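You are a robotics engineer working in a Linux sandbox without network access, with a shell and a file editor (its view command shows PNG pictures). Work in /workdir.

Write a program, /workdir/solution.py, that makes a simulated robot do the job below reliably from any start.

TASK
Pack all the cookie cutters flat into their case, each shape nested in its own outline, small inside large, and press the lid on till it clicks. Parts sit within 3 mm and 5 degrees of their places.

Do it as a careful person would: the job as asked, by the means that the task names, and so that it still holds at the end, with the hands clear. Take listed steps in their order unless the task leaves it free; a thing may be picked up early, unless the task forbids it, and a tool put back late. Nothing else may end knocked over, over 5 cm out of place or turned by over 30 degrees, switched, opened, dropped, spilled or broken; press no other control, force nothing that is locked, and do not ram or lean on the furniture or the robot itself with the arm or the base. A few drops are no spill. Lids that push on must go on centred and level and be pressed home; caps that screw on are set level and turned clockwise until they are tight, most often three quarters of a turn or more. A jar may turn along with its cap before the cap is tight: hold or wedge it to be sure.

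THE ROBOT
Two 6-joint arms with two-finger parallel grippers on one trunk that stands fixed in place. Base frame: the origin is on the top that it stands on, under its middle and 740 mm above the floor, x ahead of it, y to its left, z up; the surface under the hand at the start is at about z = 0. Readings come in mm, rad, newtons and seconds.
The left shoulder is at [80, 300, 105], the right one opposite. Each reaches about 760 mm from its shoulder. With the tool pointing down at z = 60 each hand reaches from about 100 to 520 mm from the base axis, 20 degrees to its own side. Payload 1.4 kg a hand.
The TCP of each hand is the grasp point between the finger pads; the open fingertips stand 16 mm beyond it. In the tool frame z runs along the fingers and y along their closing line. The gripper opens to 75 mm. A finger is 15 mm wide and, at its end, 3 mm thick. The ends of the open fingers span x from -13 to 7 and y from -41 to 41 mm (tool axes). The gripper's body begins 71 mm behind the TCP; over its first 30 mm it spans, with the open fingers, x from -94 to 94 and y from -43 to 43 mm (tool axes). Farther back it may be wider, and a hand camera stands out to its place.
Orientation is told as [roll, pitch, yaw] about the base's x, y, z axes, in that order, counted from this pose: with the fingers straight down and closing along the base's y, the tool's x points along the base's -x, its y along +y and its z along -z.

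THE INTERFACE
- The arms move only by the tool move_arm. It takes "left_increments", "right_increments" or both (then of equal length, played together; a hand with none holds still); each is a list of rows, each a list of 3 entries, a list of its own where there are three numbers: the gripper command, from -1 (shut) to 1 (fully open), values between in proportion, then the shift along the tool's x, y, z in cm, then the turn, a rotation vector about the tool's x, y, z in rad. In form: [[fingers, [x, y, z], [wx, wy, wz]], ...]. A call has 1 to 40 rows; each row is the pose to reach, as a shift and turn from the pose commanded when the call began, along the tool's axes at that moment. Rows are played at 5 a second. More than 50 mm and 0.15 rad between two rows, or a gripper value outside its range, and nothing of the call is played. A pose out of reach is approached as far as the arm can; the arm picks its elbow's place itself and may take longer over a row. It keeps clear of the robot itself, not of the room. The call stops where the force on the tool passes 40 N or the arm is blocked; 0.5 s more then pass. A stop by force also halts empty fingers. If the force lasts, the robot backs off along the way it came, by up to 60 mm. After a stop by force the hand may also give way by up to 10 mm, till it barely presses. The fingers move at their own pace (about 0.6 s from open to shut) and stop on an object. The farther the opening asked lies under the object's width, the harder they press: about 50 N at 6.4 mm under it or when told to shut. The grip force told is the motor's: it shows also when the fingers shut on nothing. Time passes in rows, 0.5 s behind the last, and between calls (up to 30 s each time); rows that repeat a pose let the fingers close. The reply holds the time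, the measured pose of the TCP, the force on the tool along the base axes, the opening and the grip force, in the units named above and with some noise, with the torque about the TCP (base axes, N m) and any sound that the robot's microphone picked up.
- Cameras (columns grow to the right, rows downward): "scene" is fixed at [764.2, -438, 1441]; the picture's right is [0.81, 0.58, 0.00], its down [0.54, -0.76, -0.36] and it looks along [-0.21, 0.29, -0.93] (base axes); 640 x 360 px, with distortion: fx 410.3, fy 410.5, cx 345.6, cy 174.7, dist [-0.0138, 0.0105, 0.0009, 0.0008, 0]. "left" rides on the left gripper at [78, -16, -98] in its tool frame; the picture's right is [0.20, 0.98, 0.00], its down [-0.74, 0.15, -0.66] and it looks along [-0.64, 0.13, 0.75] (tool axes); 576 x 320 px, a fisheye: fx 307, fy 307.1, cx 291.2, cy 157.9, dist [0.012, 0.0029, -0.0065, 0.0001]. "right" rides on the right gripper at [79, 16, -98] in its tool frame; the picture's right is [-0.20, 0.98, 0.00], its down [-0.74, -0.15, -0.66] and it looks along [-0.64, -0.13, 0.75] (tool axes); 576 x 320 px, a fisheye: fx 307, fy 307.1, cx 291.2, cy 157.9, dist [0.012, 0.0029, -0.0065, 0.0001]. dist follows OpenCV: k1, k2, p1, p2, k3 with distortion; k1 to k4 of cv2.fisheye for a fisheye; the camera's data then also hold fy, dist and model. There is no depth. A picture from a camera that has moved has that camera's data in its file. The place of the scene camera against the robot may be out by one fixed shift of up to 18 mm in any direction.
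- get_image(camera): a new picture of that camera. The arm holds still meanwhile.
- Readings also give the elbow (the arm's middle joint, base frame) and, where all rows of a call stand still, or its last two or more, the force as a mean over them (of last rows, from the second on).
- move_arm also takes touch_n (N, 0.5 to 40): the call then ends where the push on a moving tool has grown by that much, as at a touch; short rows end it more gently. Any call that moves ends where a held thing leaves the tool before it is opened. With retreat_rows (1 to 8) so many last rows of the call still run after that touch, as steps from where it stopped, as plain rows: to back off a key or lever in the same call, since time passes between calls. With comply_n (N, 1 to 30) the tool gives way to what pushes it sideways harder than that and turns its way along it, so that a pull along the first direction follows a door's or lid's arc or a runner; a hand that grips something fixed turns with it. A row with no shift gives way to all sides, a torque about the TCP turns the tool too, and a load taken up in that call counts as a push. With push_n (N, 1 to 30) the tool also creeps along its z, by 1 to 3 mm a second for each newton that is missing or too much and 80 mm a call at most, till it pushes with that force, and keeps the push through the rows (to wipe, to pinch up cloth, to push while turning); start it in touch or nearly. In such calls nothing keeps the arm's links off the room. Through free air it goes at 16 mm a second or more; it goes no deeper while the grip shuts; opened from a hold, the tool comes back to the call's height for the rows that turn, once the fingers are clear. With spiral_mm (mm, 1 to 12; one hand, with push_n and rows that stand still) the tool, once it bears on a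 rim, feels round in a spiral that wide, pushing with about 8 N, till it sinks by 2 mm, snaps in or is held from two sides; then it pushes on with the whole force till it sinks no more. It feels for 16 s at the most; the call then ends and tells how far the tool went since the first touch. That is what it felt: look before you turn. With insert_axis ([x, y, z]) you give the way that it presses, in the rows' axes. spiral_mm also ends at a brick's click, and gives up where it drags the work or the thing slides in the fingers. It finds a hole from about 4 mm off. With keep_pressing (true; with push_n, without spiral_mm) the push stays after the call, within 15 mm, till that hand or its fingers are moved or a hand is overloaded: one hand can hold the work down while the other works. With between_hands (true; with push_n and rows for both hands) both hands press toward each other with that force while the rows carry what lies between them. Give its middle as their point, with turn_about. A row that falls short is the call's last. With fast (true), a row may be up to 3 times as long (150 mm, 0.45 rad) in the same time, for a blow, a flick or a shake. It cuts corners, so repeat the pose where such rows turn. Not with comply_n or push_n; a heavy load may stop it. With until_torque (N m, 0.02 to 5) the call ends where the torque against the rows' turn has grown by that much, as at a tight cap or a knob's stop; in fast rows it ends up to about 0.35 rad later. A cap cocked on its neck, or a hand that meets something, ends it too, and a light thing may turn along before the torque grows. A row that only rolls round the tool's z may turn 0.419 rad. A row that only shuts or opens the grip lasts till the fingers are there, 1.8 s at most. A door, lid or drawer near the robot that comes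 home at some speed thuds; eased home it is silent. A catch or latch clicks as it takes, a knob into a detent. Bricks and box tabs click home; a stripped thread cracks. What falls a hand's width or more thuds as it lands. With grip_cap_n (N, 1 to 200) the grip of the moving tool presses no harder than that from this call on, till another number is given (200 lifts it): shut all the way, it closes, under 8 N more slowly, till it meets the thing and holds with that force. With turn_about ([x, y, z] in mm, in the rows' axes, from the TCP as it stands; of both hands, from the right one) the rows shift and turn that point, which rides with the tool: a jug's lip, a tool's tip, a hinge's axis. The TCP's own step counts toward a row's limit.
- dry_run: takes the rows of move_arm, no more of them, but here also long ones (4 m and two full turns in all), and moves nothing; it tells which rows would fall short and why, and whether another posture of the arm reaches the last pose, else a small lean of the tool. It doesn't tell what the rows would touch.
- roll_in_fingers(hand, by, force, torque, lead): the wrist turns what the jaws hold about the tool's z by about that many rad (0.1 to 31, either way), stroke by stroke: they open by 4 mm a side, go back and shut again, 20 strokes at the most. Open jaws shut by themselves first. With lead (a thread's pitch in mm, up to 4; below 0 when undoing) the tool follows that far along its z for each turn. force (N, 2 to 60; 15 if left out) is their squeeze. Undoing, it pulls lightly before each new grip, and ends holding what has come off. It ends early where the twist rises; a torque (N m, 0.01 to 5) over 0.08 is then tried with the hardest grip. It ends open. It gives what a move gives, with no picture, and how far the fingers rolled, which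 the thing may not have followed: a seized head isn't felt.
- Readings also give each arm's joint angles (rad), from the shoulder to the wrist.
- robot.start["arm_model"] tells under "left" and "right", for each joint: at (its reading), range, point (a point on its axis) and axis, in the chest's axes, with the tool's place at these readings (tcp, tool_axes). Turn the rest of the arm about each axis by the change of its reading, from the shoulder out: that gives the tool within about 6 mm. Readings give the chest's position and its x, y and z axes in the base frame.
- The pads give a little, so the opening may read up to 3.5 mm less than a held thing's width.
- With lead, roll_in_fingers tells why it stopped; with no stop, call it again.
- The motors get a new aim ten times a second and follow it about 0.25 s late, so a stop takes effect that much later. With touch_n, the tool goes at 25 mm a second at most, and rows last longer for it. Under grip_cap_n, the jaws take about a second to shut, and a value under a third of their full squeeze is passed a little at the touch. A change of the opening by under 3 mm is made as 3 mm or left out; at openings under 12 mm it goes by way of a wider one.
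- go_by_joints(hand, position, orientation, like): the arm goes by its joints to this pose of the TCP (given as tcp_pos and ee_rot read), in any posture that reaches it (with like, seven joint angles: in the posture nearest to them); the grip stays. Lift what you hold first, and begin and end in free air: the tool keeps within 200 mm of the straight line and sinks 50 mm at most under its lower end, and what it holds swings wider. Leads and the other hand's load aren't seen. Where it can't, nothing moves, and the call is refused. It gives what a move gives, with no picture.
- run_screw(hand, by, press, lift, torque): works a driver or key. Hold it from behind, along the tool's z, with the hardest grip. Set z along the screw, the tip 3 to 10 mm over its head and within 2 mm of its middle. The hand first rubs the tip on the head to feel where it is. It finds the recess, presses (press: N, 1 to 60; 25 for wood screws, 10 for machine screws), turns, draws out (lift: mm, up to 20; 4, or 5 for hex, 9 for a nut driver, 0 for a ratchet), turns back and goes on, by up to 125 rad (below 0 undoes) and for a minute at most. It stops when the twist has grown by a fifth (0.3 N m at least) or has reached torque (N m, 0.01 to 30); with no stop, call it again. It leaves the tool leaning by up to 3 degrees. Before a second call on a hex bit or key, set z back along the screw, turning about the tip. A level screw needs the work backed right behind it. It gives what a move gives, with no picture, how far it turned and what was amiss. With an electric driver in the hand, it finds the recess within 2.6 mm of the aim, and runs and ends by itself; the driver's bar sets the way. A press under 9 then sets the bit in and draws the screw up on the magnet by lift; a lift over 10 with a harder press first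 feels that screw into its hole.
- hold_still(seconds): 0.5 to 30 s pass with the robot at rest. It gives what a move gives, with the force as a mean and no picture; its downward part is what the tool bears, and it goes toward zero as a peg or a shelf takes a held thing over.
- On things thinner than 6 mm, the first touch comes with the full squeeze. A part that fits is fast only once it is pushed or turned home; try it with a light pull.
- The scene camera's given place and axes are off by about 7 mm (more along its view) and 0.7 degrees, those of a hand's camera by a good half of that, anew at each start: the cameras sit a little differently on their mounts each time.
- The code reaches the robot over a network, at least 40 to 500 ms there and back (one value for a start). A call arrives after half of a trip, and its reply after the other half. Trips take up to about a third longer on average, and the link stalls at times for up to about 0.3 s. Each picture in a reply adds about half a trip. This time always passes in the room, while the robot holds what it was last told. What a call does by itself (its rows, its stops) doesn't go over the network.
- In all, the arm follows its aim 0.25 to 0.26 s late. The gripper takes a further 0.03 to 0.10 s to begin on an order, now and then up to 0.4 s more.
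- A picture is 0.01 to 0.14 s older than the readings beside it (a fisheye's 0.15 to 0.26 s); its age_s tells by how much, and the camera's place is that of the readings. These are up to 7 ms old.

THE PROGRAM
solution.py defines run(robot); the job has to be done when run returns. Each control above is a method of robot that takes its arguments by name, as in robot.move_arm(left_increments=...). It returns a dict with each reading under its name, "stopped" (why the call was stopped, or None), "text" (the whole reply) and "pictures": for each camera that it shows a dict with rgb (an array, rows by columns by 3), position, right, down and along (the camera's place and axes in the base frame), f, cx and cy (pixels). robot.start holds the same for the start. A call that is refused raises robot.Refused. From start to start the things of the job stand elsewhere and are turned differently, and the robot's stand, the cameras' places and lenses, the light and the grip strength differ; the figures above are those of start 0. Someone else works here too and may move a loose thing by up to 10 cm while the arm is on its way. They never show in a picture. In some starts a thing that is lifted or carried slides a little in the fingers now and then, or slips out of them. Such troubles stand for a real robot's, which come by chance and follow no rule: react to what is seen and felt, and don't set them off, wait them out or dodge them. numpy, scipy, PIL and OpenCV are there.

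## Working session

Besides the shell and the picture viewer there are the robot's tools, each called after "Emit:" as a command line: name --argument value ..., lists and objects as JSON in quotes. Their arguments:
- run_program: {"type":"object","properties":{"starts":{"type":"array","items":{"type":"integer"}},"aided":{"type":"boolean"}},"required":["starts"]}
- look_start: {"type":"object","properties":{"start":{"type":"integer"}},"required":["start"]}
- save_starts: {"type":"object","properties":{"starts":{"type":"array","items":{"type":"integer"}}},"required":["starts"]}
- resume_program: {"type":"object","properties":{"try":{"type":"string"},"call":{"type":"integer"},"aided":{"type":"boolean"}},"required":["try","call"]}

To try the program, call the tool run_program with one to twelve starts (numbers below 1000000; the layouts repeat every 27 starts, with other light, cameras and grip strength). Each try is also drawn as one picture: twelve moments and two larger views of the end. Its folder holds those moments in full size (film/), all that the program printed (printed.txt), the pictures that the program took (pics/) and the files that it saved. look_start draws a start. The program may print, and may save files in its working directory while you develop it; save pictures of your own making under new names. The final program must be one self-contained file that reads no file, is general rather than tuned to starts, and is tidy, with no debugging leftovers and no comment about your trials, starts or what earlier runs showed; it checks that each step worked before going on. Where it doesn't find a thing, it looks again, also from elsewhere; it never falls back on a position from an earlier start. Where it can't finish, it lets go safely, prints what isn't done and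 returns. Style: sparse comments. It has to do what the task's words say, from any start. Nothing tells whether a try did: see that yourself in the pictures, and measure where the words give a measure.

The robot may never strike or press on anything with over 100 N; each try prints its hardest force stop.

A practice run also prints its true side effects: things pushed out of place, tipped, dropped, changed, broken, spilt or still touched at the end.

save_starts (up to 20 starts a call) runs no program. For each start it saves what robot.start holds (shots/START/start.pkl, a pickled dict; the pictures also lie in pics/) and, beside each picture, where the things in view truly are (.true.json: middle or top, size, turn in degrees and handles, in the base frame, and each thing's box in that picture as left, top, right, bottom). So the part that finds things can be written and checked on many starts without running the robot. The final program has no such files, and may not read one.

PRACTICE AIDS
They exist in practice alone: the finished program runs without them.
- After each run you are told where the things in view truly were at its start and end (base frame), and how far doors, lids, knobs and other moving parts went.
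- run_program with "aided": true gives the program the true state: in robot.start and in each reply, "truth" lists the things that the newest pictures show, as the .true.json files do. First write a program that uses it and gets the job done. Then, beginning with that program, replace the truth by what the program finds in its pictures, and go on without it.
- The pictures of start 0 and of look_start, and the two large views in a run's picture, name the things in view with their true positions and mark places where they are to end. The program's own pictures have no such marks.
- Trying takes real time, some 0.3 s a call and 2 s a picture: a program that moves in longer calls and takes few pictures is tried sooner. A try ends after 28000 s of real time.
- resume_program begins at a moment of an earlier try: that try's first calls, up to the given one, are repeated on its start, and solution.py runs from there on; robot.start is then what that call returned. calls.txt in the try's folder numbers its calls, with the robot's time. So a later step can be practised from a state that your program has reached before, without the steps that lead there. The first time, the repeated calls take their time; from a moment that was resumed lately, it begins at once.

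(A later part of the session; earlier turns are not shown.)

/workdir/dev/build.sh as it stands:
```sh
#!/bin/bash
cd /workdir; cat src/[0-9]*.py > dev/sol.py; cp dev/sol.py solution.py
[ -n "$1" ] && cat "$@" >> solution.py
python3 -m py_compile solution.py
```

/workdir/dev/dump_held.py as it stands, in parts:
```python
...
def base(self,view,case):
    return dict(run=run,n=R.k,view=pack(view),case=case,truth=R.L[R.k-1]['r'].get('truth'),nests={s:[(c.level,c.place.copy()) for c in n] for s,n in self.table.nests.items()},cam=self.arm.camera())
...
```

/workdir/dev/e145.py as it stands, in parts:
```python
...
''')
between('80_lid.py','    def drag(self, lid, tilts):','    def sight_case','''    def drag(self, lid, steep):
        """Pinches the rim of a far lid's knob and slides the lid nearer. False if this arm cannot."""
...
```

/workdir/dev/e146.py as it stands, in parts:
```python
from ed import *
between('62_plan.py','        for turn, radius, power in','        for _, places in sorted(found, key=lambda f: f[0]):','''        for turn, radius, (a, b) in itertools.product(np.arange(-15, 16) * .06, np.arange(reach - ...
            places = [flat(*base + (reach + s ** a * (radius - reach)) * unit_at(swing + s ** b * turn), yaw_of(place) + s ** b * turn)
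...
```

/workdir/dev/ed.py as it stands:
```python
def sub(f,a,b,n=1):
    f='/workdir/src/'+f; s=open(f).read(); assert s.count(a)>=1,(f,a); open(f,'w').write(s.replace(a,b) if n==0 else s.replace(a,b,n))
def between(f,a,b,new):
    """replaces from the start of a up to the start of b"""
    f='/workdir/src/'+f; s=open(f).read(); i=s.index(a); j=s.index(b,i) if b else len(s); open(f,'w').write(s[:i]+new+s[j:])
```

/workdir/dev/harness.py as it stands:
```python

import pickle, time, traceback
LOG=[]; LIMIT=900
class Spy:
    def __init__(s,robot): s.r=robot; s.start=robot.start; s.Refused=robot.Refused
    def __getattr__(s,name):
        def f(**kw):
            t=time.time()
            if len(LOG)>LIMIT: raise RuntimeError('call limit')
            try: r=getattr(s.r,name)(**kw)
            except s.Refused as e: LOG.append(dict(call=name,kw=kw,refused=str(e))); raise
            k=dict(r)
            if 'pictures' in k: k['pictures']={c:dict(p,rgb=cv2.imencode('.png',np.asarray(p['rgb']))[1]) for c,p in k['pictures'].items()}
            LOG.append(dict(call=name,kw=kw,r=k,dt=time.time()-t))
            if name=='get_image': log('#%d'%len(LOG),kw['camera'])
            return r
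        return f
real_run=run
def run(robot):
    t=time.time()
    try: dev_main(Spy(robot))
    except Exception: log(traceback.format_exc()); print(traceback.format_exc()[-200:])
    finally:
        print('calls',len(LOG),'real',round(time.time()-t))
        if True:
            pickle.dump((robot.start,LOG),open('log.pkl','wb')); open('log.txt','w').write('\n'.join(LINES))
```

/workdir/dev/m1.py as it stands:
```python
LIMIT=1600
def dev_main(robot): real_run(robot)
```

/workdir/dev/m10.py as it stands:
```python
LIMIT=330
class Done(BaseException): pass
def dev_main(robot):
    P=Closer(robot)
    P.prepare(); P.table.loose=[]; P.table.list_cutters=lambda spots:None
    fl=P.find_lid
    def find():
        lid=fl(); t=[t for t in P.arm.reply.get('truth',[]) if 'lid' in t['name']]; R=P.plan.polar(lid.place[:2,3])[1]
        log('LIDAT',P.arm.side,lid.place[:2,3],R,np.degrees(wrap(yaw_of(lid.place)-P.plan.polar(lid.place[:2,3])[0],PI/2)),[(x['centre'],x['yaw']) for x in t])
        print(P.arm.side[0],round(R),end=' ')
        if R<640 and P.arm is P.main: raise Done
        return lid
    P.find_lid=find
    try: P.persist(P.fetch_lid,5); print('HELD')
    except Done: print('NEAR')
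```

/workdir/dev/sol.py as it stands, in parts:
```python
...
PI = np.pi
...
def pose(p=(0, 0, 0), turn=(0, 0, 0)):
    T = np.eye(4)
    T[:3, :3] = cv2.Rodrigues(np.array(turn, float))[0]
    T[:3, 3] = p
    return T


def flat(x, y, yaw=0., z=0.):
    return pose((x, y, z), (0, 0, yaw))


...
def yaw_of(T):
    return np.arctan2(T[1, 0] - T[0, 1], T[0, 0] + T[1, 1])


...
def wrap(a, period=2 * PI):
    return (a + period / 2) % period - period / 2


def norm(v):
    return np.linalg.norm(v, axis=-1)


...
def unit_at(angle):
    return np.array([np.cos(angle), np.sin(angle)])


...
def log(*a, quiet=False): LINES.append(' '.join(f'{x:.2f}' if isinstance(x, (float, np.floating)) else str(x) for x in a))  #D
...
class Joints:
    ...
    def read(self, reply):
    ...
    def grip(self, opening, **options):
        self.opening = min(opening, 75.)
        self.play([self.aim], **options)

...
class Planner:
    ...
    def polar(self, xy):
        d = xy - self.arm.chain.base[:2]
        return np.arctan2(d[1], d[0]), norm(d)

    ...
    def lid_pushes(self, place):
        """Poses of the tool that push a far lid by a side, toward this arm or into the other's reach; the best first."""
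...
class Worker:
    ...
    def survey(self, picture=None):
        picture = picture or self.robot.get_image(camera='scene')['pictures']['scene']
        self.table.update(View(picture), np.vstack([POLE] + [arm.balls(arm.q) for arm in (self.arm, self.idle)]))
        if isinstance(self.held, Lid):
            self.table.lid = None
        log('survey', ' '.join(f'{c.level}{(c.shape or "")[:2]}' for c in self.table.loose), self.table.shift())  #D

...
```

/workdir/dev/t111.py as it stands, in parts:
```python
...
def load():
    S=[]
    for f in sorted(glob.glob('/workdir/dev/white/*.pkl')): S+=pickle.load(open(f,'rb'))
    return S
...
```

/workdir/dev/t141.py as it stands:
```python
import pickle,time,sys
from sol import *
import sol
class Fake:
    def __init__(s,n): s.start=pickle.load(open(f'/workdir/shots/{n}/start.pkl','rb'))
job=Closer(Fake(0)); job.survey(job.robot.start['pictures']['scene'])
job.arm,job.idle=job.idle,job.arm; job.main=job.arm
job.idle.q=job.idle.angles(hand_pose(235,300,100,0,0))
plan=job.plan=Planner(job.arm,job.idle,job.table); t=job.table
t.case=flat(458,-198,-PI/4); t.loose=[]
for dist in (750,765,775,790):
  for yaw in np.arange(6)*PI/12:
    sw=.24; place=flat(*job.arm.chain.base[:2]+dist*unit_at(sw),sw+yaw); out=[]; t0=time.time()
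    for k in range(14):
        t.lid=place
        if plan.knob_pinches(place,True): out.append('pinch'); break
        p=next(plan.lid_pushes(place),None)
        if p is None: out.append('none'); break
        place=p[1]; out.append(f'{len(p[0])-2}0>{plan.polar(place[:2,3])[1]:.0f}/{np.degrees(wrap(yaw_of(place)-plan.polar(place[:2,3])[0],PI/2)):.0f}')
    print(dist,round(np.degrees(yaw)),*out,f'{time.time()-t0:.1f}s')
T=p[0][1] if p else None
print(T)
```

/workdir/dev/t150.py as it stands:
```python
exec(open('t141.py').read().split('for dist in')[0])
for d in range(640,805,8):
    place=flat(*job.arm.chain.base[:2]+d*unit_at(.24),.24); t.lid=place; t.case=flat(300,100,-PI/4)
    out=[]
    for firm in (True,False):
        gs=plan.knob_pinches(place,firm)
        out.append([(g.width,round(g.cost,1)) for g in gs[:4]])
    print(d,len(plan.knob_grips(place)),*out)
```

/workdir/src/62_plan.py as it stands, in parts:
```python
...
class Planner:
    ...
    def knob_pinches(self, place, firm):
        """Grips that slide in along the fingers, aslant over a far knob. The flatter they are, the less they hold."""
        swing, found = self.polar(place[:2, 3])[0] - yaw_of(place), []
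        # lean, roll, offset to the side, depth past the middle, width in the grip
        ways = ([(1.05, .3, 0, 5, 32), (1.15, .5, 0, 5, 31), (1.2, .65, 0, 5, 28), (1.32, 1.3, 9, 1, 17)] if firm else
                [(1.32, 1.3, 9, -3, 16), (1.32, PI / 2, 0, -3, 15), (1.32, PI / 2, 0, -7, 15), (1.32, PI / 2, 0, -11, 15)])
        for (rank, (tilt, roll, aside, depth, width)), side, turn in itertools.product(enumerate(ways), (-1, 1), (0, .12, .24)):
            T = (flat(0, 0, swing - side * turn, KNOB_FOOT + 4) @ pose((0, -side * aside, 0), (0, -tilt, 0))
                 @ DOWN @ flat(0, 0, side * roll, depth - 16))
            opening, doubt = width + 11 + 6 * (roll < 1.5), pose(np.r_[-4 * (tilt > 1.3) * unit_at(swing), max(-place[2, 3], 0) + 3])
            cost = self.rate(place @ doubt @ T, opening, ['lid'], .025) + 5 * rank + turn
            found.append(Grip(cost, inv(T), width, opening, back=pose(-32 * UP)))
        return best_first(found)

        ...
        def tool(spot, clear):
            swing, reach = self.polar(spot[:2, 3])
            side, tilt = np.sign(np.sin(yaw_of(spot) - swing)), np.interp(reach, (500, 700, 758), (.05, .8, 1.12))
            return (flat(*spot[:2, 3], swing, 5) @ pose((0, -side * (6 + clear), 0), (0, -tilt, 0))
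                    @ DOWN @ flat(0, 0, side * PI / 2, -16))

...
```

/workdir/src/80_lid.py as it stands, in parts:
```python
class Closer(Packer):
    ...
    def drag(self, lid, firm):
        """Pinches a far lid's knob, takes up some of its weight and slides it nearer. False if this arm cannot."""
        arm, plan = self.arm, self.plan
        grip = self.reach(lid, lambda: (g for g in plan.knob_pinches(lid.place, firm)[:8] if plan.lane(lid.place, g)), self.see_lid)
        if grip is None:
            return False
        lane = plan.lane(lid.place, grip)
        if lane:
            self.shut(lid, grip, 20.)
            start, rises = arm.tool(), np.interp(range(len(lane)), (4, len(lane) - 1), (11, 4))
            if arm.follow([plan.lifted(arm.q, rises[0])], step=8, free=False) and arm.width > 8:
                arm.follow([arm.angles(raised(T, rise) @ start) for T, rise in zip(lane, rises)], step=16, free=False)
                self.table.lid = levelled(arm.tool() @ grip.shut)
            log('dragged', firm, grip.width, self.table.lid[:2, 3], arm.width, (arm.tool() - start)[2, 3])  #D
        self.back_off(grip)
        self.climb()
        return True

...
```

```bash
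cd /workdir; for s in 54 0 26 357 33; do echo == $s; grep -h "LIDAT\|^pick\|^take\|dragged\|TROUBLE\|push \|STOP" runs/069_start$s/log.txt | cut -c1-170 | head -32; done
```

```text
== 54
LIDAT right [ 822.3 -107.5] 786.42 15.83 [([805.0, -118.0, 21.0], 120.0)]
pick lid [ 822.3 -107.5   -0.3] cost 18.39 q [ 246.1 1199.   939.6 -253.1  254.4 1339.5] tilt 1.32 34
take lid 17 15.10 [ 2.4 -0.8  0.4]
STOP : [329.1, -237.0, 168.1] right joints allow a turn about the tool's z of: [0.698, -0.698] chest position: [-0.2, -0.0, 104.9] chest axes: [[1.0, 0.0, 0.0], [0.0, 1.0
dragged True 17 [ 810.8 -113.2] 0.00 6.67
LIDAT right [ 821.4 -100.1] 787.41 14.89 [([808.0, -112.0, 21.0], 119.0)]
pick lid [ 821.4 -100.1   -0.2] cost 19.17 q [ 254.2 1218.5  910.2 -246.8  257.  1348.8] tilt 1.32 34
take lid 17 0.00 [ 1.5 -0.6 -0.1]
TROUBLE the fingers missed the lid 
LIDAT right [825.5 -93.9] 792.95 14.64 [([814.0, -107.0, 21.0], 119.0)]
pick lid [825.5 -93.9  -0.1] cost 9.57 q [  249.   1247.8   895.9  -262.8  -216.4 -1645.4] tilt 1.32 26
take lid 15 0.00 [ -1.3   0.1 -10.1]
TROUBLE the fingers missed the lid 
LIDAT right [828.3 -93.7] 795.74 14.63 [([814.0, -107.0, 21.0], 119.0)]
pick lid [828.3 -93.7  -0.6] cost 13.88 q [ 272.8 1234.4  916.1 -268.4  274.  1624.6] tilt 1.32 26
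take lid 15 0.00 [1.9 1.  2.6]
TROUBLE the fingers missed the lid 
LIDAT right [828.8 -89.1] 797.35 14.72 [([817.0, -107.0, 21.0], 119.0)]
pick lid [828.8 -89.1  -0. ] cost 14.77 q [ 277.1 1243.1  899.3 -260.9  275.7 1624.8] tilt 1.32 26
take lid 15 0.00 [-0.  -0.6  2.7]
TROUBLE the fingers missed the lid 
LIDAT right [830.1 -91.9] 797.92 14.78 [([818.0, -107.0, 21.0], 119.0)]
pick lid [830.1 -91.9  -0.1] cost 14.93 q [  242.   1247.9   891.4  -259.5  -216.1 -1643.9] tilt 1.32 26
take lid 15 0.00 [-2.8  1.3 -0.2]
TROUBLE the fingers missed the lid 
== 0
LIDAT right [ 822.3 -107.2] 786.43 16.16 [([805.0, -118.0, 21.0], 120.0)]
pick lid [ 822.3 -107.2   -0.2] cost 18.40 q [ 246.4 1198.7  939.5 -251.8  255.  1343.3] tilt 1.32 34
take lid 17 15.00 [ 3.2 -1.   0.6]
STOP : [322.1, -237.0, 190.0] right joints allow a turn about the tool's z of: [0.698, -1.571] chest position: [-0.1, 0.0, 105.0] chest axes: [[1.0, 0.0, 0.0], [0.0, 1.0,
dragged True 17 [ 797.9 -113.3] 0.00 5.01
LIDAT right [ 813.8 -105.6] 778.60 14.22 [([798.0, -114.0, 21.0], 118.0)]
pick lid [ 813.8 -105.6   -0.4] cost 16.54 q [ 249.7 1173.3 1004.5 -295.   259.8 1349.7] tilt 1.32 34
take lid 17 17.20 [ 8.3 -2.  -0.5]
STOP : [280.9, -222.0, 259.1] right joints allow a turn about the tool's z of: [0.698, -3.316] chest position: [-0.1, 0.0, 105.0] chest axes: [[1.0, 0.0, 0.0], [0.0, 1.0,
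dragged True 17 [706.5 -61.2] 0.00 1.31
LIDAT right [740.2 -77. ] 715.89 -5.09 [([728.0, -86.0, 21.0], 102.0)]
pick lid [740.2 -77.   -0. ] cost 2.35 q [ 327.9 1004.7  945.5  195.9  142.4  357.7] tilt 1.05 49
take lid 32 32.20 [ 1.   2.1 -9.3]
STOP : [172.1, -151.9, 311.0] right joints allow a turn about the tool's z of: [1.745, -2.443] chest position: [-0.1, 0.0, 105.0] chest axes: [[1.0, 0.0, 0.0], [0.0, 1.0,
dragged True 32 [425.7 173.1] 0.00 1.57
LIDAT right [482.4 167.3] 629.94 -19.68 [([475.0, 162.0, 21.0], 117.0)]
== 26
LIDAT right [ 816.2 -184. ] 765.18 37.45 [([809.0, -181.0, 21.0], 135.0)]
pick lid [ 816.2 -184.     0.6] cost 15.31 q [ 105.3 1066.5 1165.1 -431.4   60.5 1382.8] tilt 1.32 34
take lid 17 16.80 [ 2.3 -4.6 -4.5]
STOP : [328.1, -273.2, 193.0] right joints allow a turn about the tool's z of: [0.524, -3.316] chest position: [-0.1, 0.0, 104.9] chest axes: [[1.0, 0.0, 0.0], [0.0, 1.0,
dragged True 17 [ 815.3 -187.2] 0.00 5.63
LIDAT right [ 819.1 -176.3] 769.17 33.62 [([808.0, -172.0, 21.0], 132.0)]
pick lid [ 819.1 -176.3    1.3] cost 15.38 q [ 113.9 1069.2 1148.2 -412.    54.1 1376.9] tilt 1.32 34
take lid 17 16.00 [ 4.4 -3.7 -3.4]
STOP : [322.9, -273.0, 203.9] right joints allow a turn about the tool's z of: [0.524, -3.316] chest position: [-0.1, 0.0, 104.9] chest axes: [[1.0, 0.0, 0.0], [0.0, 1.0,
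dragged True 17 [ 806.2 -182.1] 0.00 5.76
LIDAT right [ 804.8 -172.9] 755.64 29.01 [([796.0, -166.0, 21.0], 128.0)]
pick lid [ 804.8 -172.9    0.9] cost 15.14 q [  75.3 1048.8 1199.5 -446.4 -109.6 1332.6] tilt 1.32 34
STOP : [328.8, -275.0, 189.9] right joints allow a turn about the tool's z of: [0.698, -3.316] chest position: [-0.1, 0.0, 104.9] chest axes: [[1.0, 0.0, 0.0], [0.0, 1.0,
take lid 17 0.00 [ 6.9 -3.  -2.1]
TROUBLE the fingers missed the lid 
LIDAT right [ 806.  -163.4] 758.48 26.92 [([796.0, -156.0, 21.0], 127.0)]
pick lid [ 806.  -163.4   -0. ] cost 15.16 q [  87.3 1054.9 1188.  -440.6 -110.  1338.9] tilt 1.32 34
take lid 17 17.20 [ 3.8 -2.7 -6.9]
STOP : [228.0, -319.0, 323.0] right joints allow a turn about the tool's z of: [0.698, -3.316] chest position: [-0.1, 0.0, 104.9] chest axes: [[1.0, 0.0, 0.0], [0.0, 1.0,
dragged True 17 [ 642.2 -302.1] 0.00 6.87
LIDAT right [ 664.3 -249.9] 606.44 18.19 [([655.0, -248.0, 21.0], 111.0)]
== 357
LIDAT right [795.4  57.4] 817.59 3.73 [([793.0, 60.0, 21.0], 30.0)]
push from [ 2.8 -0.9 -1.2] [774.5 -90.8   4.7] lid [795.4  57.4] 0.52 817.59
push to [-8.3  3.8  0.4] [705.8   5.5   7.7] lid [771.4 122.7] 0.13 827.43
LIDAT right [788.5 123.7] 842.70 -20.05 [([782.0, 134.0, 21.0], 11.0)]
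LIDAT left [798.7 133.4] 757.28 23.55 [([782.0, 134.0, 21.0], 11.0)]
pick lid [798.7 133.4  -0.8] cost 15.21 q [ -130.1  1099.6  1149.6  -377.3    88.9 -1272.9] tilt 1.32 34
take lid 17 18.70 [ 6.8 -2.7 -0.4]
STOP : [26.9, -300.0, 364.1] left joints allow a turn about the tool's z of: [3.316, -0.698] chest position: [0.0, 0.1, 105.1] chest axes: [[1.0, 0.0, 0.0], [0.0, 1.0, 0.
dragged True 17 [798.1 134.1] 0.00 9.88
LIDAT left [799.8 126.1] 760.01 29.34 [([776.0, 123.0, 21.0], 15.0)]
pick lid [799.8 126.1   0.8] cost 15.27 q [ -183.9  1081.   1182.7  -387.1   -63.8 -1304.5] tilt 1.32 34
take lid 17 6.80 [ 7.1 -1.2 -1. ]
TROUBLE the fingers missed the lid 
LIDAT right [796.3 106.7] 841.09 -13.99 [([775.0, 115.0, 21.0], 16.0)]
push from [ 0.1  5.9 -0.7] [769.7 -26.1  11.1] lid [796.3 106.7] 0.26 841.09
push to [-21.8   7.2   0.4] [752.1   9.4  11.6] lid [789.8 135.9] 0.14 850.03
LIDAT right [777.6 119.6] 831.23 -17.76 [([772.0, 128.0, 21.0], 13.0)]
LIDAT left [790.7 128.9] 750.47 26.74 [([772.0, 128.0, 21.0], 13.0)]
pick lid [790.7 128.9  -0.8] cost 12.98 q [-223.9 1070.5  983.9  -57.6 -101.5 -682.1] tilt 1.20 45
take lid 28 29.50 [ 4.  -2.1  2.2]
STOP : [25.0, -300.1, 363.2] left joints allow a turn about the tool's z of: [2.793, -1.222] chest position: [0.0, 0.1, 105.1] chest axes: [[1.0, 0.0, 0.0], [0.0, 1.0, 0.
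dragged True 28 [770.2 134.5] 0.00 8.59
LIDAT left [781.5 118.5] 744.01 31.28 [([765.0, 118.0, 21.0], 17.0)]
pick lid [781.5 118.5  -0.2] cost 10.04 q [-248.4 1069.2  923.4   53.3 -108.4 -541. ] tilt 1.15 48
take lid 31 31.20 [ 0.3 -1.9 -2.4]
STOP : [25.0, -300.1, 363.2] left joints allow a turn about the tool's z of: [2.618, -1.396] chest position: [0.0, 0.1, 105.1] chest axes: [[1.0, 0.0, 0.0], [0.0, 1.0, 0.
dragged True 31 [573.4 226.7] 0.00 8.22
LIDAT left [615.4 218.2] 561.45 44.94 [([600.0, 220.0, 21.0], 37.0)]
pick lid [615.4 218.2  -0.6] cost 52.29 q [-147.5  876.8  961.2  838.    -7.3    4.2] tilt 0.52 60
take lid 32.40 31.20 [-0.1  0.3 -2.5]
TROUBLE the lid does not come down on the table 
TROUBLE the lid does not come down on the table 
== 33
LIDAT right [794.1  58.3] 816.89 3.65 [([793.0, 60.0, 21.0], 30.0)]
push from [-0.5 -1.3 -0.7] [774.5 -92.9   4.1] lid [794.1  58.3] 0.52 816.89
push to [-9.1  7.5 -2.8] [704.9   5.8  12.7] lid [770.  123.6] 0.13 826.83
LIDAT right [787.3 122.5] 841.15 -20.17 [([782.0, 133.0, 21.0], 11.0)]
LIDAT left [799.8 134.8] 758.14 23.72 [([782.0, 133.0, 21.0], 11.0)]
pick lid [799.8 134.8  -0.9] cost 15.22 q [ -128.1  1100.7  1146.5  -374.4    93.6 -1269.1] tilt 1.32 34
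take lid 17 18.50 [ 7.3 -2.2 -0.7]
STOP : [29.0, -300.1, 363.9] left joints allow a turn about the tool's z of: [3.316, -0.698] chest position: [-0.1, 0.1, 104.9] chest axes: [[1.0, 0.0, 0.0], [0.0, 1.0, 0
dragged True 17 [787.4 137.5] 0.00 4.97
LIDAT left [785.1 127.4] 745.45 29.16 [([768.0, 125.0, 21.0], 15.0)]
pick lid [785.1 127.4  -0. ] cost 11.71 q [-227.1 1048.2 1027.6  -80.9 -100.2 -679.4] tilt 1.20 45
take lid 28 29.00 [ 6.2 -3.1  0.8]
STOP : [29.0, -300.1, 363.9] left joints allow a turn about the tool's z of: [2.793, -1.222] chest position: [-0.1, 0.1, 104.9] chest axes: [[1.0, 0.0, 0.0], [0.0, 1.0, 0
dragged True 28 [733.8 149. ] 0.00 9.75
LIDAT left [738.7 128.9] 700.03 35.95 [([724.0, 130.0, 21.0], 21.0)]
pick lid [738.7 128.9  -0.1] cost 0.28 q [-224.5  914.6 1111.3  116.1   17.8 -277.9] tilt 1.05 49
take lid 32 32.20 [ 5.1 -4.1 -2.9]
dragged True 32 [530.4 265.5] 32.20 -4.77
STOP : [29.0, -300.1, 363.9] left joints allow a turn about the tool's z of: [2.269, -1.745] chest position: [-0.1, 0.1, 104.9] chest axes: [[1.0, 0.0, 0.0], [0.0, 1.0, 0
LIDAT left [526.9 266.5] 468.25 34.51 [([514.0, 267.0, 21.0], 30.0)]
pick lid [526.9 266.5  -0.2] cost 50.82 q [ -72.7  873.1  912.5 1259.1   -5.4    7.5] tilt 0.15 60
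take lid 32.40 31.10 [-0.8  0.6 -0.2]
TROUBLE the lid does not come down on the table 
TROUBLE the lid does not come down on the table 
TROUBLE the lid does not come down on the table 
TROUBLE the lid does not come down on the table 
TROUBLE the lid does not come down on the table 
```

```bash
cd /workdir/dev; cat > t151.py <<'E'
import pickle,sys,numpy as np
for s in sys.argv[2:]:
    start,L=pickle.load(open(f'/workdir/runs/{sys.argv[1]}_start{s}/log.pkl','rb')); print('==',s)
    for i,c in enumerate(L):
        if c['call']=='move_arm' and c['kw'].get('grip_cap_n')==20:
            side='left' if 'left_increments' in c['kw'] else 'right'; out=[]
            p0=np.array(L[i-1]['r'][side+'_tcp_pos']) if side+'_tcp_pos' in L[i-1]['r'] else None
            for d in L[i:i+4]:
                if d['call']!='move_arm': break
                r=d['r']; p=np.array(r[side+'_tcp_pos']); p0=p if p0 is None else p0
                rows=d['kw'][side+'_increments']
                if rows[-1][0]>-.9: break
                out.append(f"[{len(rows)}r t{r['time_s']:.1f} g{r[side+'_finger_gap']} d{np.round(p-p0).astype(int).tolist()} {'STOP' if r['stopped'] else ''}]")
            print(i,*out)
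E
python3 t151.py 069 54 0 26 357 33 3; python3 t151.py 068 221 | head -6; sed -n 1,400p ../src/50_arm.py | grep -n "def follow" -A32
```

```text
== 54
46 [1r t94.2 g15.1 d[0, 1, 0] ] [13r t97.8 g14.8 d[-1, 3, 2] ] [24r t101.7 g0.0 d[-9, 1, 6] STOP]
73 [1r t164.9 g0.0 d[1, -1, -3] ]
98 [1r t236.8 g0.0 d[-1, 0, -10] ]
124 [1r t312.8 g0.0 d[0, 0, -1] ]
153 [1r t395.7 g0.0 d[0, 0, 0] ]
181 [1r t475.2 g0.0 d[0, 0, -1] ]
== 0
46 [1r t77.5 g15.0 d[0, -1, -2] ] [13r t80.8 g14.8 d[0, 1, 0] ] [24r t86.6 g0.0 d[-23, 0, 3] STOP]
70 [1r t127.0 g17.2 d[0, 0, -1] ] [11r t129.9 g17.0 d[-2, 1, 0] ] [24r t135.9 g15.2 d[-43, 3, 1] ] [24r t138.8 g0.0 d[-111, 45, 0] STOP]
97 [1r t189.1 g32.2 d[-2, 1, -10] ] [19r t193.6 g32.0 d[-10, 1, -2] ] [24r t199.0 g32.0 d[-32, 69, 1] ] [24r t204.5 g32.2 d[-150, 194, -1] ]
== 26
47 [1r t81.9 g16.8 d[0, -1, -4] ] [9r t84.7 g16.2 d[0, 1, 0] ] [24r t86.7 g0.0 d[-9, 0, 1] STOP]
73 [1r t129.7 g16.0 d[0, 0, -2] ] [8r t132.1 g14.7 d[0, 2, 0] ] [24r t134.8 g0.0 d[-17, -1, 3] STOP]
97 [1r t173.6 g0.0 d[1, 0, -1] STOP]
122 [1r t217.0 g17.2 d[-1, 0, -5] ] [8r t219.4 g16.8 d[0, -2, 0] ] [24r t225.5 g0.0 d[-173, -141, 0] STOP]
== 357
88 [1r t137.6 g18.7 d[1, 0, 0] ] [9r t140.0 g17.8 d[1, 1, 2] ] [24r t141.9 g0.0 d[-6, 4, 10] STOP]
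113 [1r t176.6 g6.8 d[0, 2, 0] ]
205 [1r t326.2 g29.5 d[0, 0, 0] ] [15r t329.8 g25.1 d[3, -3, 17] ] [24r t335.7 g0.0 d[-25, 7, 9] STOP]
228 [1r t377.9 g31.2 d[0, -2, -6] ] [23r t383.1 g31.2 d[-3, -1, -4] ] [24r t388.6 g31.2 d[-8, 12, -4] ] [24r t394.0 g30.6 d[-99, 68, -4] ]
== 33
88 [1r t135.9 g18.5 d[0, 0, 0] ] [8r t138.1 g18.5 d[0, 2, 1] ] [24r t141.0 g0.0 d[-19, 8, 5] STOP]
111 [1r t177.2 g29.0 d[0, -1, 1] ] [12r t180.7 g26.6 d[1, -4, 11] ] [24r t186.1 g22.8 d[-32, 8, 20] ] [22r t188.4 g0.0 d[-61, 22, 10] STOP]
137 [1r t226.0 g32.2 d[0, -1, 0] ] [8r t228.2 g32.2 d[0, 1, 1] ] [24r t233.6 g32.2 d[-76, 86, -3] ] [12r t236.6 g32.2 d[-215, 137, -5] ]
== 3
45 [1r t81.0 g18.9 d[0, -1, 0] ] [10r t84.0 g18.5 d[0, 1, 5] ] [24r t89.6 g17.5 d[-96, -124, 5] ] [24r t92.0 g0.0 d[-132, -196, 2] STOP]
== 221
47 [1r t71.5 g23.0 d[0, 0, 0] ]
75 [1r t119.5 g21.1 d[0, 0, 0] ]
104 [1r t167.2 g21.1 d[0, 0, 0] ]
132 [1r t211.2 g18.9 d[0, 0, 0] ]
159 [1r t255.5 g17.3 d[0, 0, 0] ]
120:    def follow(self, path, step=38., free=True, **options):
121-        """Runs through joint angles and, in free air, learns the joints' friction from where they stop."""
122-        orders, way, change = self.orders(path, step)
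123-        self.q = self.q - 10 * way
124-        done = self.play(orders, **options)
125-        log('follow', (self.q - path[-1]) * 1000, way.astype(int), quiet=True)  #D
126-        if done and free:
127-            short = (path[-1] - self.q) * way * (np.abs(change) > .008)
128-            self.drag[(way < 0).astype(int), range(6)] += np.clip(.3 * short, -.003, .003)
129-        return done
130-
131-    def pressed(self, q, force):
132-        """The order that makes the tool bear down with that force where it rests at q."""
133-        return q - force * self.chain.jacobian(q)[:3].T @ self.chain.forward(q)[2, :3] / self.STIFFNESS
134-
135-    def nudge(self, change, free=True):
136-        """Shifts joints by small angles with one pulse just past their static friction."""
137-        before, sign, way, joint = self.motor, np.sign(change), (change < 0).astype(int), np.arange(6)
138-        turn = np.where(change != 0, self.q + change + sign * self.PLAY - before, 0)
139-        peak, end = before + self.friction(self.stick, sign, before) + turn / self.GAIN, before + turn
140-        if not self.play(self.spaced([self.aim, peak], 46., False) + self.spaced([peak, end], 46., False) + [end]):
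141-            raise Trouble('the arm was stopped')
142-        short = (end - self.motor) * sign * free
143-        log('nudge', turn * 1000, (self.motor - before) * 1000, self.stick[way, joint] * abs(sign) * 1000, quiet=True)  #D
144-        self.stick[way, joint] = np.clip(self.stick[way, joint] + np.clip(.6 * short / self.GAIN, -.006, .005), 0, .06)
145-
146-    def best_nudge(self, J, miss):
147-        """The joint shifts that best undo a weighted miss, given that each shift scatters."""
148-        best, least, size = np.zeros(6), dot(miss, miss), dot(J.T, J.T)
149-        for used in itertools.product((False, True), repeat=6):
150-            used = np.array(used)
151-            if used.any() and not (used[2] and self.q[2] < FOREARM_BEND + .45):  # a stretched elbow jumps
152-                A, change = J[:, used], np.zeros(6)
```

```bash
cd /workdir/dev; PYTHONPATH=. python3 - <<'E'
from ed import *
between('62_plan.py','        # lean, roll, offset to the side','        for (rank,','''        # lean, roll, offset to the side, depth past the middle, width in the grip
        ways = ([(1.05, .3, 0, 5, 32), (1.15, .5, 0, 5, 31), (1.2, .65, 0, 5, 28), (1.25, .8, 0, 5, 26), (1.28, .95, 0, 5, 23)] if firm else
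                [(1.31, 1.1, 3, 5, 20), (1.32, 1.3, 9, 1, 17), (1.32, 1.3, 9, -3, 16), (1.32, PI / 2, 0, -7, 15), (1.32, PI / 2, 0, -11, 15)])
''')
sub('62_plan.py',"opening, doubt = width + 11 + 6 * (roll < 1.5), pose(np.r_[-4 * (tilt > 1.3) * unit_at(swing), max(-place[2, 3], 0) + 3])",
"opening = np.interp(roll, (.95, PI / 2), (46, 26))\n            doubt = pose(np.r_[-4 * (tilt > 1.3) * unit_at(swing), max(-place[2, 3], 0) + 3])")
sub('80_lid.py',"""            start, rises = arm.tool(), np.interp(range(len(lane)), (4, len(lane) - 1), (11, 4))
""","""            rolls = 22 < grip.width < 30  # such a grip tips the lid up by itself
            start, rises = arm.tool(), np.interp(range(len(lane)), (4, len(lane) - 1), (0, 0) if rolls else (11, 4))
""")
E
cd ..; dev/build.sh dev/harness.py dev/m10.py; sed -i 's/if R<640 and P.arm is P.main: raise Done/if R<640: raise Done/' dev/m10.py;  dev/build.sh dev/harness.py dev/m10.py; cd dev; python3 t150.py | sed 's/np.float64//g' | tail -12; grep -n "def take_lid" -A12 ../src/80_lid.py
```

```text
712 0 [(32, (1.4)), (32, (1.4)), (32, (1.9)), (32, (2.2))] [(20, (0.2)), (20, (0.3)), (20, (0.4)), (17, (5.2))]
720 0 [(32, (3.6)), (32, (3.8)), (32, (4.5)), (32, (4.7))] [(20, (0.2)), (20, (0.3)), (20, (0.4)), (17, (5.2))]
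728 0 [(31, (5.9)), (31, (5.9)), (31, (6.1)), (28, (10.3))] [(20, (0.2)), (20, (0.3)), (20, (0.4)), (17, (5.2))]
736 0 [(31, (7.0)), (31, (7.3)), (31, (7.4)), (28, (10.6))] [(20, (0.2)), (20, (0.3)), (20, (0.4)), (17, (5.2))]
744 0 [(28, (11.5)), (28, (11.7)), (28, (11.8)), (26, (15.5))] [(20, (0.2)), (20, (0.3)), (20, (0.4)), (17, (5.2))]
752 0 [(28, (13.8)), (28, (14.1)), (26, (16.2)), (26, (16.3))] [(20, (0.3)), (20, (0.3)), (20, (0.4)), (17, (5.2))]
760 0 [(26, (18.1)), (26, (18.1)), (26, (19.7)), (23, (21.4))] [(20, (0.5)), (20, (0.5)), (20, (0.7)), (17, (5.3))]
768 0 [(23, (23.8)), (23, (24.0))] [(20, (1.1)), (20, (1.2)), (20, (2.2)), (17, (5.5))]
776 0 [] [(20, (2.8)), (20, (3.3)), (17, (6.0)), (17, (6.0))]
784 0 [] [(17, (7.5)), (17, (7.5)), (17, (8.4)), (17, (8.5))]
792 0 [] [(16, (14.2)), (16, (14.3)), (15, (17.2)), (15, (17.2))]
800 0 [] [(15, (23.8)), (15, (23.8)), (15, (24.5)), (15, (24.5))]
82:    def take_lid(self):
83-        """Picks the lid up, after bringing it nearer if it is far. False if this arm gets no further."""
84-        for attempt in range(14):
85-            lid = self.find_lid()
86-            if self.pick(lid, lambda: self.plan.knob_grips(lid.place), self.see_lid):
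87-                return True
88-            if not (attempt % 4 == 3 and self.push(lid) or self.drag(lid, firm=True) or attempt < 4 and self.push(lid)
89-                    or not self.nearer_to_idle(lid) and self.drag(lid, firm=False)):
90-                return False
91-        raise Trouble('the lid could not be brought near')
92-
93-    def fetch_lid(self):
94-        """Ends with the lid in a grip that suits the case."""
```

Emit:
run_program --starts '[33,54,26,357]' --aided true

```text
start 33: the program ran to its end; ended at 165 s after 101 calls; force stops 0; side effects: none; picture: runs/070_start33/film.png
truly, at the start (base frame, mm): large star cutter middle [73.0, -132.0, 11.0], turned 39.0 degrees; medium star cutter middle [333.0, -105.0, 11.0], turned -92.0 degrees; small star cutter middle [485.0, 115.0, 11.0], turned -56.0 degrees; large heart cutter middle [614.0, -233.0, 11.0], turned -57.0 degrees; medium heart cutter middle [257.0, 14.0, 11.0], turned 72.0 degrees; small heart cutter middle [517.0, -244.0, 11.0], turned 140.0 degrees; large round cutter middle [803.0, -160.0, 11.0], turned 114.0 degrees; medium round cutter middle [422.0, -275.0, 11.0], turned 130.0 degrees; small round cutter middle [741.0, -325.0, 11.0], turned 137.0 degrees; tiny round cutter middle [257.0, -59.0, 11.0], turned -163.0 degrees; large square cutter middle [489.0, 215.0, 11.0], turned 108.0 degrees; medium square cutter middle [334.0, -383.0, 11.0], turned -94.0 degrees; small square cutter middle [255.0, 188.0, 11.0], turned 112.0 degrees; cutter case lid middle [793.0, 60.0, 21.0], turned 30.0 degrees; cookie cutter case middle [500.0, -80.0, 18.0], turned 0.0 degrees
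truly, at the end (base frame, mm): large star cutter middle [73.0, -132.0, 11.0], turned 39.0 degrees; medium star cutter middle [333.0, -105.0, 11.0], turned -92.0 degrees; small star cutter middle [485.0, 115.0, 11.0], turned -56.0 degrees; large heart cutter middle [614.0, -233.0, 11.0], turned -57.0 degrees; medium heart cutter middle [257.0, 14.0, 11.0], turned 72.0 degrees; small heart cutter middle [517.0, -244.0, 11.0], turned 140.0 degrees; large round cutter middle [803.0, -160.0, 11.0], turned 114.0 degrees; medium round cutter middle [422.0, -275.0, 11.0], turned 130.0 degrees; small round cutter middle [741.0, -325.0, 11.0], turned 137.0 degrees; tiny round cutter middle [257.0, -59.0, 11.0], turned -163.0 degrees; large square cutter middle [452.0, 215.0, 11.0], turned 109.0 degrees; medium square cutter middle [334.0, -383.0, 11.0], turned -94.0 degrees; small square cutter middle [255.0, 188.0, 11.0], turned 112.0 degrees; cutter case lid middle [585.0, 229.0, 21.0], turned 19.0 degrees; cookie cutter case middle [500.0, -80.0, 18.0], turned 0.0 degrees
r 817 r 841 l 758 l 544 NEAR
calls 101 real 158

start 54: the program ran to its end; ended at 519 s after 190 calls; force stops 0; side effects: none; picture: runs/070_start54/film.png
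truly, at the start (base frame, mm): large star cutter middle [208.0, 167.0, 11.0], turned 174.0 degrees; medium star cutter middle [325.0, -356.0, 11.0], turned -27.0 degrees; small star cutter middle [585.0, -144.0, 11.0], turned -52.0 degrees; large heart cutter middle [501.0, -429.0, 11.0], turned -73.0 degrees; medium heart cutter middle [331.0, -25.0, 11.0], turned 37.0 degrees; small heart cutter middle [649.0, -197.0, 11.0], turned -175.0 degrees; large round cutter middle [610.0, -498.0, 11.0], turned -43.0 degrees; medium round cutter middle [231.0, -176.0, 11.0], turned -63.0 degrees; small round cutter middle [622.0, -373.0, 11.0], turned -83.0 degrees; tiny round cutter middle [184.0, -65.0, 11.0], turned -57.0 degrees; large square cutter middle [708.0, -286.0, 11.0], turned -104.0 degrees; medium square cutter middle [106.0, -161.0, 11.0], turned -46.0 degrees; small square cutter middle [299.0, -119.0, 11.0], turned 46.0 degrees; cutter case lid middle [805.0, -118.0, 21.0], turned 120.0 degrees; cookie cutter case middle [438.0, -198.0, 18.0], turned -45.0 degrees
truly, at the end (base frame, mm): large star cutter middle [208.0, 167.0, 11.0], turned 174.0 degrees; medium star cutter middle [325.0, -356.0, 11.0], turned -27.0 degrees; small star cutter middle [585.0, -144.0, 11.0], turned -52.0 degrees; large heart cutter middle [501.0, -429.0, 11.0], turned -73.0 degrees; medium heart cutter middle [331.0, -25.0, 11.0], turned 37.0 degrees; small heart cutter middle [649.0, -197.0, 11.0], turned -175.0 degrees; large round cutter middle [610.0, -498.0, 11.0], turned -43.0 degrees; medium round cutter middle [231.0, -176.0, 11.0], turned -63.0 degrees; small round cutter middle [622.0, -373.0, 11.0], turned -83.0 degrees; tiny round cutter middle [184.0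, -65.0, 11.0], turned -57.0 degrees; large square cutter middle [708.0, -286.0, 11.0], turned -104.0 degrees; medium square cutter middle [106.0, -161.0, 11.0], turned -46.0 degrees; small square cutter middle [299.0, -119.0, 11.0], turned 46.0 degrees; cutter case lid middle [818.0, -107.0, 21.0], turned 119.0 degrees; cookie cutter case middle [438.0, -198.0, 18.0], turned -45.0 degrees
r 786 r 789 Trying again: the fingers missed the lid.
r 796 Trying again: the fingers missed the lid.
r 796 Trying again: the fingers missed the lid.
r 796 Trying again: the fingers missed the lid.
r 797    try: P.persist(P.fetch_lid,5); print('HELD')
         ~~~~~~~~~^^^^^^^^^^^^^^^
  File "solution.py", line 2069, in persist
    raise Trouble(trouble)
<run_path>.Trouble: the fingers missed the lid

calls 190 real 399

start 26: the program ran to its end; ended at 136 s after 70 calls; force stops 0; side effects: none; picture: runs/070_start26/film.png
truly, at the start (base frame, mm): large star cutter middle [348.0, 142.0, 11.0], turned 92.0 degrees; medium star cutter middle [158.0, 75.0, 11.0], turned 21.0 degrees; small star cutter middle [270.0, 58.0, 11.0], turned -72.0 degrees; large heart cutter middle [250.0, -274.0, 11.0], turned -102.0 degrees; medium heart cutter middle [426.0, 33.0, 11.0], turned -79.0 degrees; small heart cutter middle [444.0, -326.0, 11.0], turned -53.0 degrees; large round cutter middle [556.0, -519.0, 11.0], turned 99.0 degrees; medium round cutter middle [192.0, -182.0, 11.0], turned 169.0 degrees; small round cutter middle [546.0, -220.0, 11.0], turned -104.0 degrees; tiny round cutter middle [304.0, 250.0, 11.0], turned -39.0 degrees; large square cutter middle [472.0, -454.0, 11.0], turned -85.0 degrees; medium square cutter middle [181.0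, -72.0, 11.0], turned -140.0 degrees; small square cutter middle [143.0, 189.0, 11.0], turned 92.0 degrees; cutter case lid middle [809.0, -181.0, 21.0], turned 135.0 degrees; cookie cutter case middle [368.0, -127.0, 18.0], turned -45.0 degrees
truly, at the end (base frame, mm): large star cutter middle [348.0, 142.0, 11.0], turned 92.0 degrees; medium star cutter middle [158.0, 75.0, 11.0], turned 21.0 degrees; small star cutter middle [270.0, 58.0, 11.0], turned -72.0 degrees; large heart cutter middle [250.0, -274.0, 11.0], turned -102.0 degrees; medium heart cutter middle [426.0, 33.0, 11.0], turned -79.0 degrees; small heart cutter middle [444.0, -326.0, 11.0], turned -53.0 degrees; large round cutter middle [556.0, -519.0, 11.0], turned 99.0 degrees; medium round cutter middle [192.0, -182.0, 11.0], turned 169.0 degrees; small round cutter middle [508.0, -226.0, 11.0], turned -123.0 degrees; tiny round cutter middle [304.0, 250.0, 11.0], turned -39.0 degrees; large square cutter middle [472.0, -454.0, 11.0], turned -85.0 degrees; medium square cutter middle [181.0, -72.0, 11.0], turned -140.0 degrees; small square cutter middle [143.0, 189.0, 11.0], turned 92.0 degrees; cutter case lid middle [669.0, -250.0, 21.0], turned 130.0 degrees; cookie cutter case middle [368.0, -127.0, 18.0], turned -45.0 degrees
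r 765 Looking again: the lid is not where it was.
r 618 NEAR
calls 70 real 123

start 357: the program ran to its end; ended at 183 s after 111 calls; force stops 0; side effects: none; picture: runs/070_start357/film.png
truly, at the start (base frame, mm): large star cutter middle [73.0, -132.0, 11.0], turned 39.0 degrees; medium star cutter middle [333.0, -105.0, 11.0], turned -92.0 degrees; small star cutter middle [485.0, 115.0, 11.0], turned -56.0 degrees; large heart cutter middle [614.0, -233.0, 11.0], turned -57.0 degrees; medium heart cutter middle [257.0, 14.0, 11.0], turned 72.0 degrees; small heart cutter middle [517.0, -244.0, 11.0], turned 140.0 degrees; large round cutter middle [803.0, -160.0, 11.0], turned 114.0 degrees; medium round cutter middle [422.0, -275.0, 11.0], turned 130.0 degrees; small round cutter middle [741.0, -325.0, 11.0], turned 137.0 degrees; tiny round cutter middle [257.0, -59.0, 11.0], turned -163.0 degrees; large square cutter middle [489.0, 215.0, 11.0], turned 108.0 degrees; medium square cutter middle [334.0, -383.0, 11.0], turned -94.0 degrees; small square cutter middle [255.0, 188.0, 11.0], turned 112.0 degrees; cutter case lid middle [793.0, 60.0, 21.0], turned 30.0 degrees; cookie cutter case middle [500.0, -80.0, 18.0], turned 0.0 degrees
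truly, at the end (base frame, mm): large star cutter middle [73.0, -132.0, 11.0], turned 39.0 degrees; medium star cutter middle [333.0, -105.0, 11.0], turned -92.0 degrees; small star cutter middle [485.0, 114.0, 11.0], turned -56.0 degrees; large heart cutter middle [614.0, -233.0, 11.0], turned -57.0 degrees; medium heart cutter middle [257.0, 14.0, 11.0], turned 72.0 degrees; small heart cutter middle [517.0, -244.0, 11.0], turned 140.0 degrees; large round cutter middle [803.0, -160.0, 11.0], turned 114.0 degrees; medium round cutter middle [422.0, -275.0, 11.0], turned 130.0 degrees; small round cutter middle [741.0, -325.0, 11.0], turned 137.0 degrees; tiny round cutter middle [257.0, -59.0, 11.0], turned -163.0 degrees; large square cutter middle [414.0, 217.0, 11.0], turned 110.0 degrees; medium square cutter middle [334.0, -383.0, 11.0], turned -94.0 degrees; small square cutter middle [255.0, 188.0, 11.0], turned 112.0 degrees; cutter case lid middle [568.0, 213.0, 21.0], turned 25.0 degrees; cookie cutter case middle [500.0, -80.0, 18.0], turned 0.0 degrees
r 818 r 843 l 758 Looking again: the lid is not where it was.
l 528 NEAR
calls 111 real 174
```

```bash
cd /workdir; for s in 54 26 357; do echo == $s; grep -h "LIDAT\|^pick\|^take\|dragged\|TROUBLE\|push \|dry\|object" runs/070_start$s/log.txt | cut -c1-170 | head -12; done; cd dev; python3 t151.py 070 54 26 357 33; cat t144.py | head -30
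```

```text
== 54
LIDAT right [ 822.  -106.9] 786.24 15.81 [([805.0, -118.0, 21.0], 120.0)]
pick lid [ 822.  -106.9   -0.2] cost 8.32 q [ 246.6 1197.7  941.9 -254.7  255.1 1338.9] tilt 1.32 34.72
take lid 17 14.80 [ 2.2 -0.6  1. ]
dragged False 17 [ 814.1 -112.7] 0.00 6.60
LIDAT right [ 823.5 -100.8] 789.25 15.25 [([809.0, -111.0, 21.0], 119.0)]
pick lid [ 823.5 -100.8   -0.2] cost 10.01 q [ 252.2 1228.7  889.6 -236.1  257.6 1346.8] tilt 1.32 34.72
take lid 17 0.00 [2.2 0.8 0.9]
TROUBLE the fingers missed the lid 
LIDAT right [828.9 -96.4] 795.57 15.36 [([816.0, -108.0, 21.0], 120.0)]
pick lid [828.9 -96.4  -0.2] cost 18.94 q [  244.   1239.6   909.3  -267.6  -217.4 -1646.8] tilt 1.32 26.00
take lid 15 0.00 [-1.7  1.  -7.5]
TROUBLE the fingers missed the lid 
== 26
LIDAT right [ 816.  -182.6] 765.16 37.42 [([809.0, -181.0, 21.0], 135.0)]
pick lid [ 816.  -182.6    0.6] cost 22.30 q [ 174.6 1083.  1030.8 -264.   238.5 1090.4] tilt 1.28 46.00
take lid 23 22.50 [-2.3  1.  -2.5]
dragged True 23 [ 654.6 -305.8] 0.00 -1.27
LIDAT right [ 675.9 -251.8] 617.88 36.04 [([669.0, -250.0, 21.0], 130.0)]
== 357
LIDAT right [795.1  58.6] 817.85 3.68 [([793.0, 60.0, 21.0], 30.0)]
push from [ 2.2  0.2 -0. ] [776.1 -89.6   5.3] lid [795.1  58.6] 0.52 817.85
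push to [-8.8  3.2  1.4] [706.1   6.4   6.6] lid [771.  123.9] 0.13 827.75
LIDAT right [788.4 124.6] 843.09 -19.93 [([782.0, 135.0, 21.0], 11.0)]
LIDAT left [799.4 134.6] 757.70 23.61 [([782.0, 135.0, 21.0], 11.0)]
pick lid [799.4 134.6  -0.9] cost 17.29 q [-205.5 1092.8 1011.7 -161.2  -98.8 -827.8] tilt 1.25 46.00
take lid 26 26.00 [ 6.3 -1.8  3.4]
dragged True 26 [539.6 250.2] 0.00 -3.89
LIDAT left [580.4 213. ] 527.68 34.58 [([568.0, 213.0, 21.0], 25.0)]
== 54
46 [1r t93.7 g14.8 d[-2, 0, -2] ] [14r t98.1 g14.5 d[-3, 2, 0] ] [24r t101.7 g0.0 d[-8, 0, 4] STOP]
73 [1r t168.5 g0.0 d[0, 0, 0] STOP]
100 [1r t244.3 g0.0 d[-2, -1, -6] ]
125 [1r t317.2 g0.0 d[1, 0, 6] ]
154 [1r t406.0 g0.0 d[-2, 0, -6] ]
183 [1r t490.4 g0.0 d[-2, -1, -6] ]
== 26
47 [1r t86.9 g22.5 d[-1, -1, -4] ] [7r t89.4 g21.8 d[0, 2, -3] ] [24r t95.4 g21.0 d[-22, -3, 1] ] [24r t101.4 g0.0 d[-179, -115, -9] STOP]
== 357
88 [1r t141.4 g26.0 d[1, 1, 4] ] [7r t143.4 g25.1 d[1, -2, 6] ] [24r t148.8 g22.7 d[-36, 8, 14] ] [22r t154.2 g0.0 d[-264, 114, 0] STOP]
== 33
88 [1r t141.5 g26.2 d[1, 0, 1] ] [7r t143.5 g25.5 d[0, -2, 3] ] [24r t148.9 g23.8 d[-22, 4, 9] ] [24r t154.8 g0.0 d[-233, 122, 3] STOP]
exec(open('t141.py').read().split('for dist in')[0].replace('Fake(0)','Fake(6)'))
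t.case=flat(517,-80,0)
for x in (793,810,820):
    place=flat(x,60,np.radians(30)); out=[]
    for k in range(5):
        t.lid=place; p=next(plan.lid_pushes(place),None)
        if p is None: break
        place=p[1]; out.append((len(p[0])-2,place[:2,3].round().tolist(),round(norm(place[:2,3]-[60,300]))))
    print(out)
```

```bash
cd /workdir/dev; cat > t152.py <<'E'
exec(open('t141.py').read().split('for dist in')[0])
t.case=flat(455,-187,-PI/4); t.shifts=[np.array([17,11.])]; job.survey(job.robot.start['pictures']['scene']); t.loose=[]
for R in (786,778,770):
  for rel in (15.8,0,30,-15,-30,45):
    sw=np.arctan2(-107+300,822-60); place=flat(*job.arm.chain.base[:2]+R*unit_at(sw),sw+np.radians(rel)); out=[]
    for k in range(5):
        t.lid=place; p=next(plan.lid_pushes(place),None)
        if p is None: break
        place=p[1]; out.append((len(p[0])-2,round(plan.polar(place[:2,3])[1]),round(norm(place[:2,3]-[60,300])),round(np.degrees(wrap(yaw_of(place)-plan.polar(place[:2,3])[0],PI/2)))))
    print(R,rel,out)
E
python3 t152.py; grep -h "push \|LIDAT" ../runs/06[1-6]_start{54,0}/log.txt | cut -c1-150 | head -30
```

```text
786 15.8 []
786 0 []
786 30 []
786 -15 []
786 -30 []
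786 45 []
778 15.8 []
778 0 []
778 30 []
778 -15 []
778 -30 []
778 45 []
770 15.8 []
770 0 []
770 30 [(7, 748, 790, 3)]
770 -15 []
770 -30 [(7, 748, 881, -3)]
770 45 []
LIDAT right [ 822.  -106.8] 786.34 15.81 [([805.0, -118.0, 21.0], 120.0)]
push from [ 0.7  9.  -3.5] [ 801.3 -257.5   14.7] lid [ 822.  -106.8] 0.52 786.34
push to [ 0.4 -0.3  3. ] [ 715.  -171.8    2.5] lid [787.5 -58.3] 0.10 766.77
LIDAT right [831.2 -94.9] 798.19 13.92 [([804.0, -117.0, 21.0], 119.0)]
push from [-1.4 10.  -3.5] [ 808.3 -247.1   15.7] lid [831.2 -94.9] 0.50 798.19
push to [-6.4  9.1 -2.2] [ 728.6 -163.5   13. ] lid [797.7 -45.6] 0.08 780.49
LIDAT right [821.2 -87.9] 790.41 9.90 [([798.0, -105.0, 21.0], 116.0)]
push from [ 0.2  9.6 -2.6] [ 792.5 -236.5   14.7] lid [821.2 -87.9] 0.44 790.41
push to [-8.4  5.4  0.3] [ 725.6 -167.3    8.5] lid [794.2 -46.1] 0.09 777.05
LIDAT right [800.8 -46.5] 783.15 -9.03 [([786.0, -53.0, 21.0], 100.0)]
push from [-2.3 -7.5 -2.4] [690.1  60.2  12.7] lid [800.8 -46.5] 0.17 783.15
push to [-12.1  -5.9   0.3] [677.3 -15.    8.9] lid [801.1 -86.4] 0.45 771.44
LIDAT right [811.3 -71.4] 785.47 4.04 [([798.0, -82.0, 21.0], 111.0)]
push from [ 0.3  9.4 -3.3] [ 773.6 -216.6   14.7] lid [811.3 -71.4] 0.37 785.47
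push to [-6.7  1.2 -0.5] [ 729.1 -170.9    6.3] lid [795.2 -46.2] 0.16 778.00
LIDAT right [806.6 -47.4] 788.34 -7.53 [([793.0, -54.0, 21.0], 101.0)]
push from [ -3.  -11.2  -6.2] [693.   57.1  18. ] lid [806.6 -47.4] 0.19 788.34
push to [-6.5 -3.  -1.2] [682.  -25.3   7.9] lid [807.8 -87.3] 0.48 777.64
LIDAT right [818.5 -75.6] 791.16 7.07 [([805.0, -86.0, 21.0], 113.0)]
push from [ 1.9  7.4 -2.1] [ 785.1 -221.2   12.5] lid [818.5 -75.6] 0.41 791.16
push to [-5.   1.6  0.5] [ 728.6 -163.3    5.8] lid [796.8 -42.2] 0.13 780.76
LIDAT right [810.8 -43.7] 793.54 -8.20 [([797.0, -50.0, 21.0], 101.0)]
push from [-3.9 -1.9 -2.1] [695.3  61.4   7.8] lid [810.8 -43.7] 0.19 793.54
push to [-11.6  -3.8   0.6] [685.9 -14.9   7.4] lid [811.6 -83.6] 0.47 782.38
LIDAT right [817.5 -56.7] 795.82 -0.40 [([805.0, -67.0, 21.0], 107.0)]
push from [-4.5 -8.2 -3. ] [696.6  38.3  13.6] lid [817.5 -56.7] 0.30 795.82
push to [-11.8  -3.6   0.4] [692.6 -23.6   7.4] lid [820.6 -86.5] 0.51 790.22
LIDAT right [828.1 -74.9] 800.58 8.12 [([815.0, -86.0, 21.0], 114.0)]
push from [ 4.4  3.4 -2.6] [ 793.2 -218.9    9.4] lid [828.1 -74.9] 0.43 800.58
push to [-3.4  0.6  0.8] [ 738.5 -162.5    5. ] lid [805.9 -41.8] 0.15 789.47
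```

```bash
cd /workdir
dev/build.sh dev/harness.py dev/m1.py
```

```text
(no output)
```

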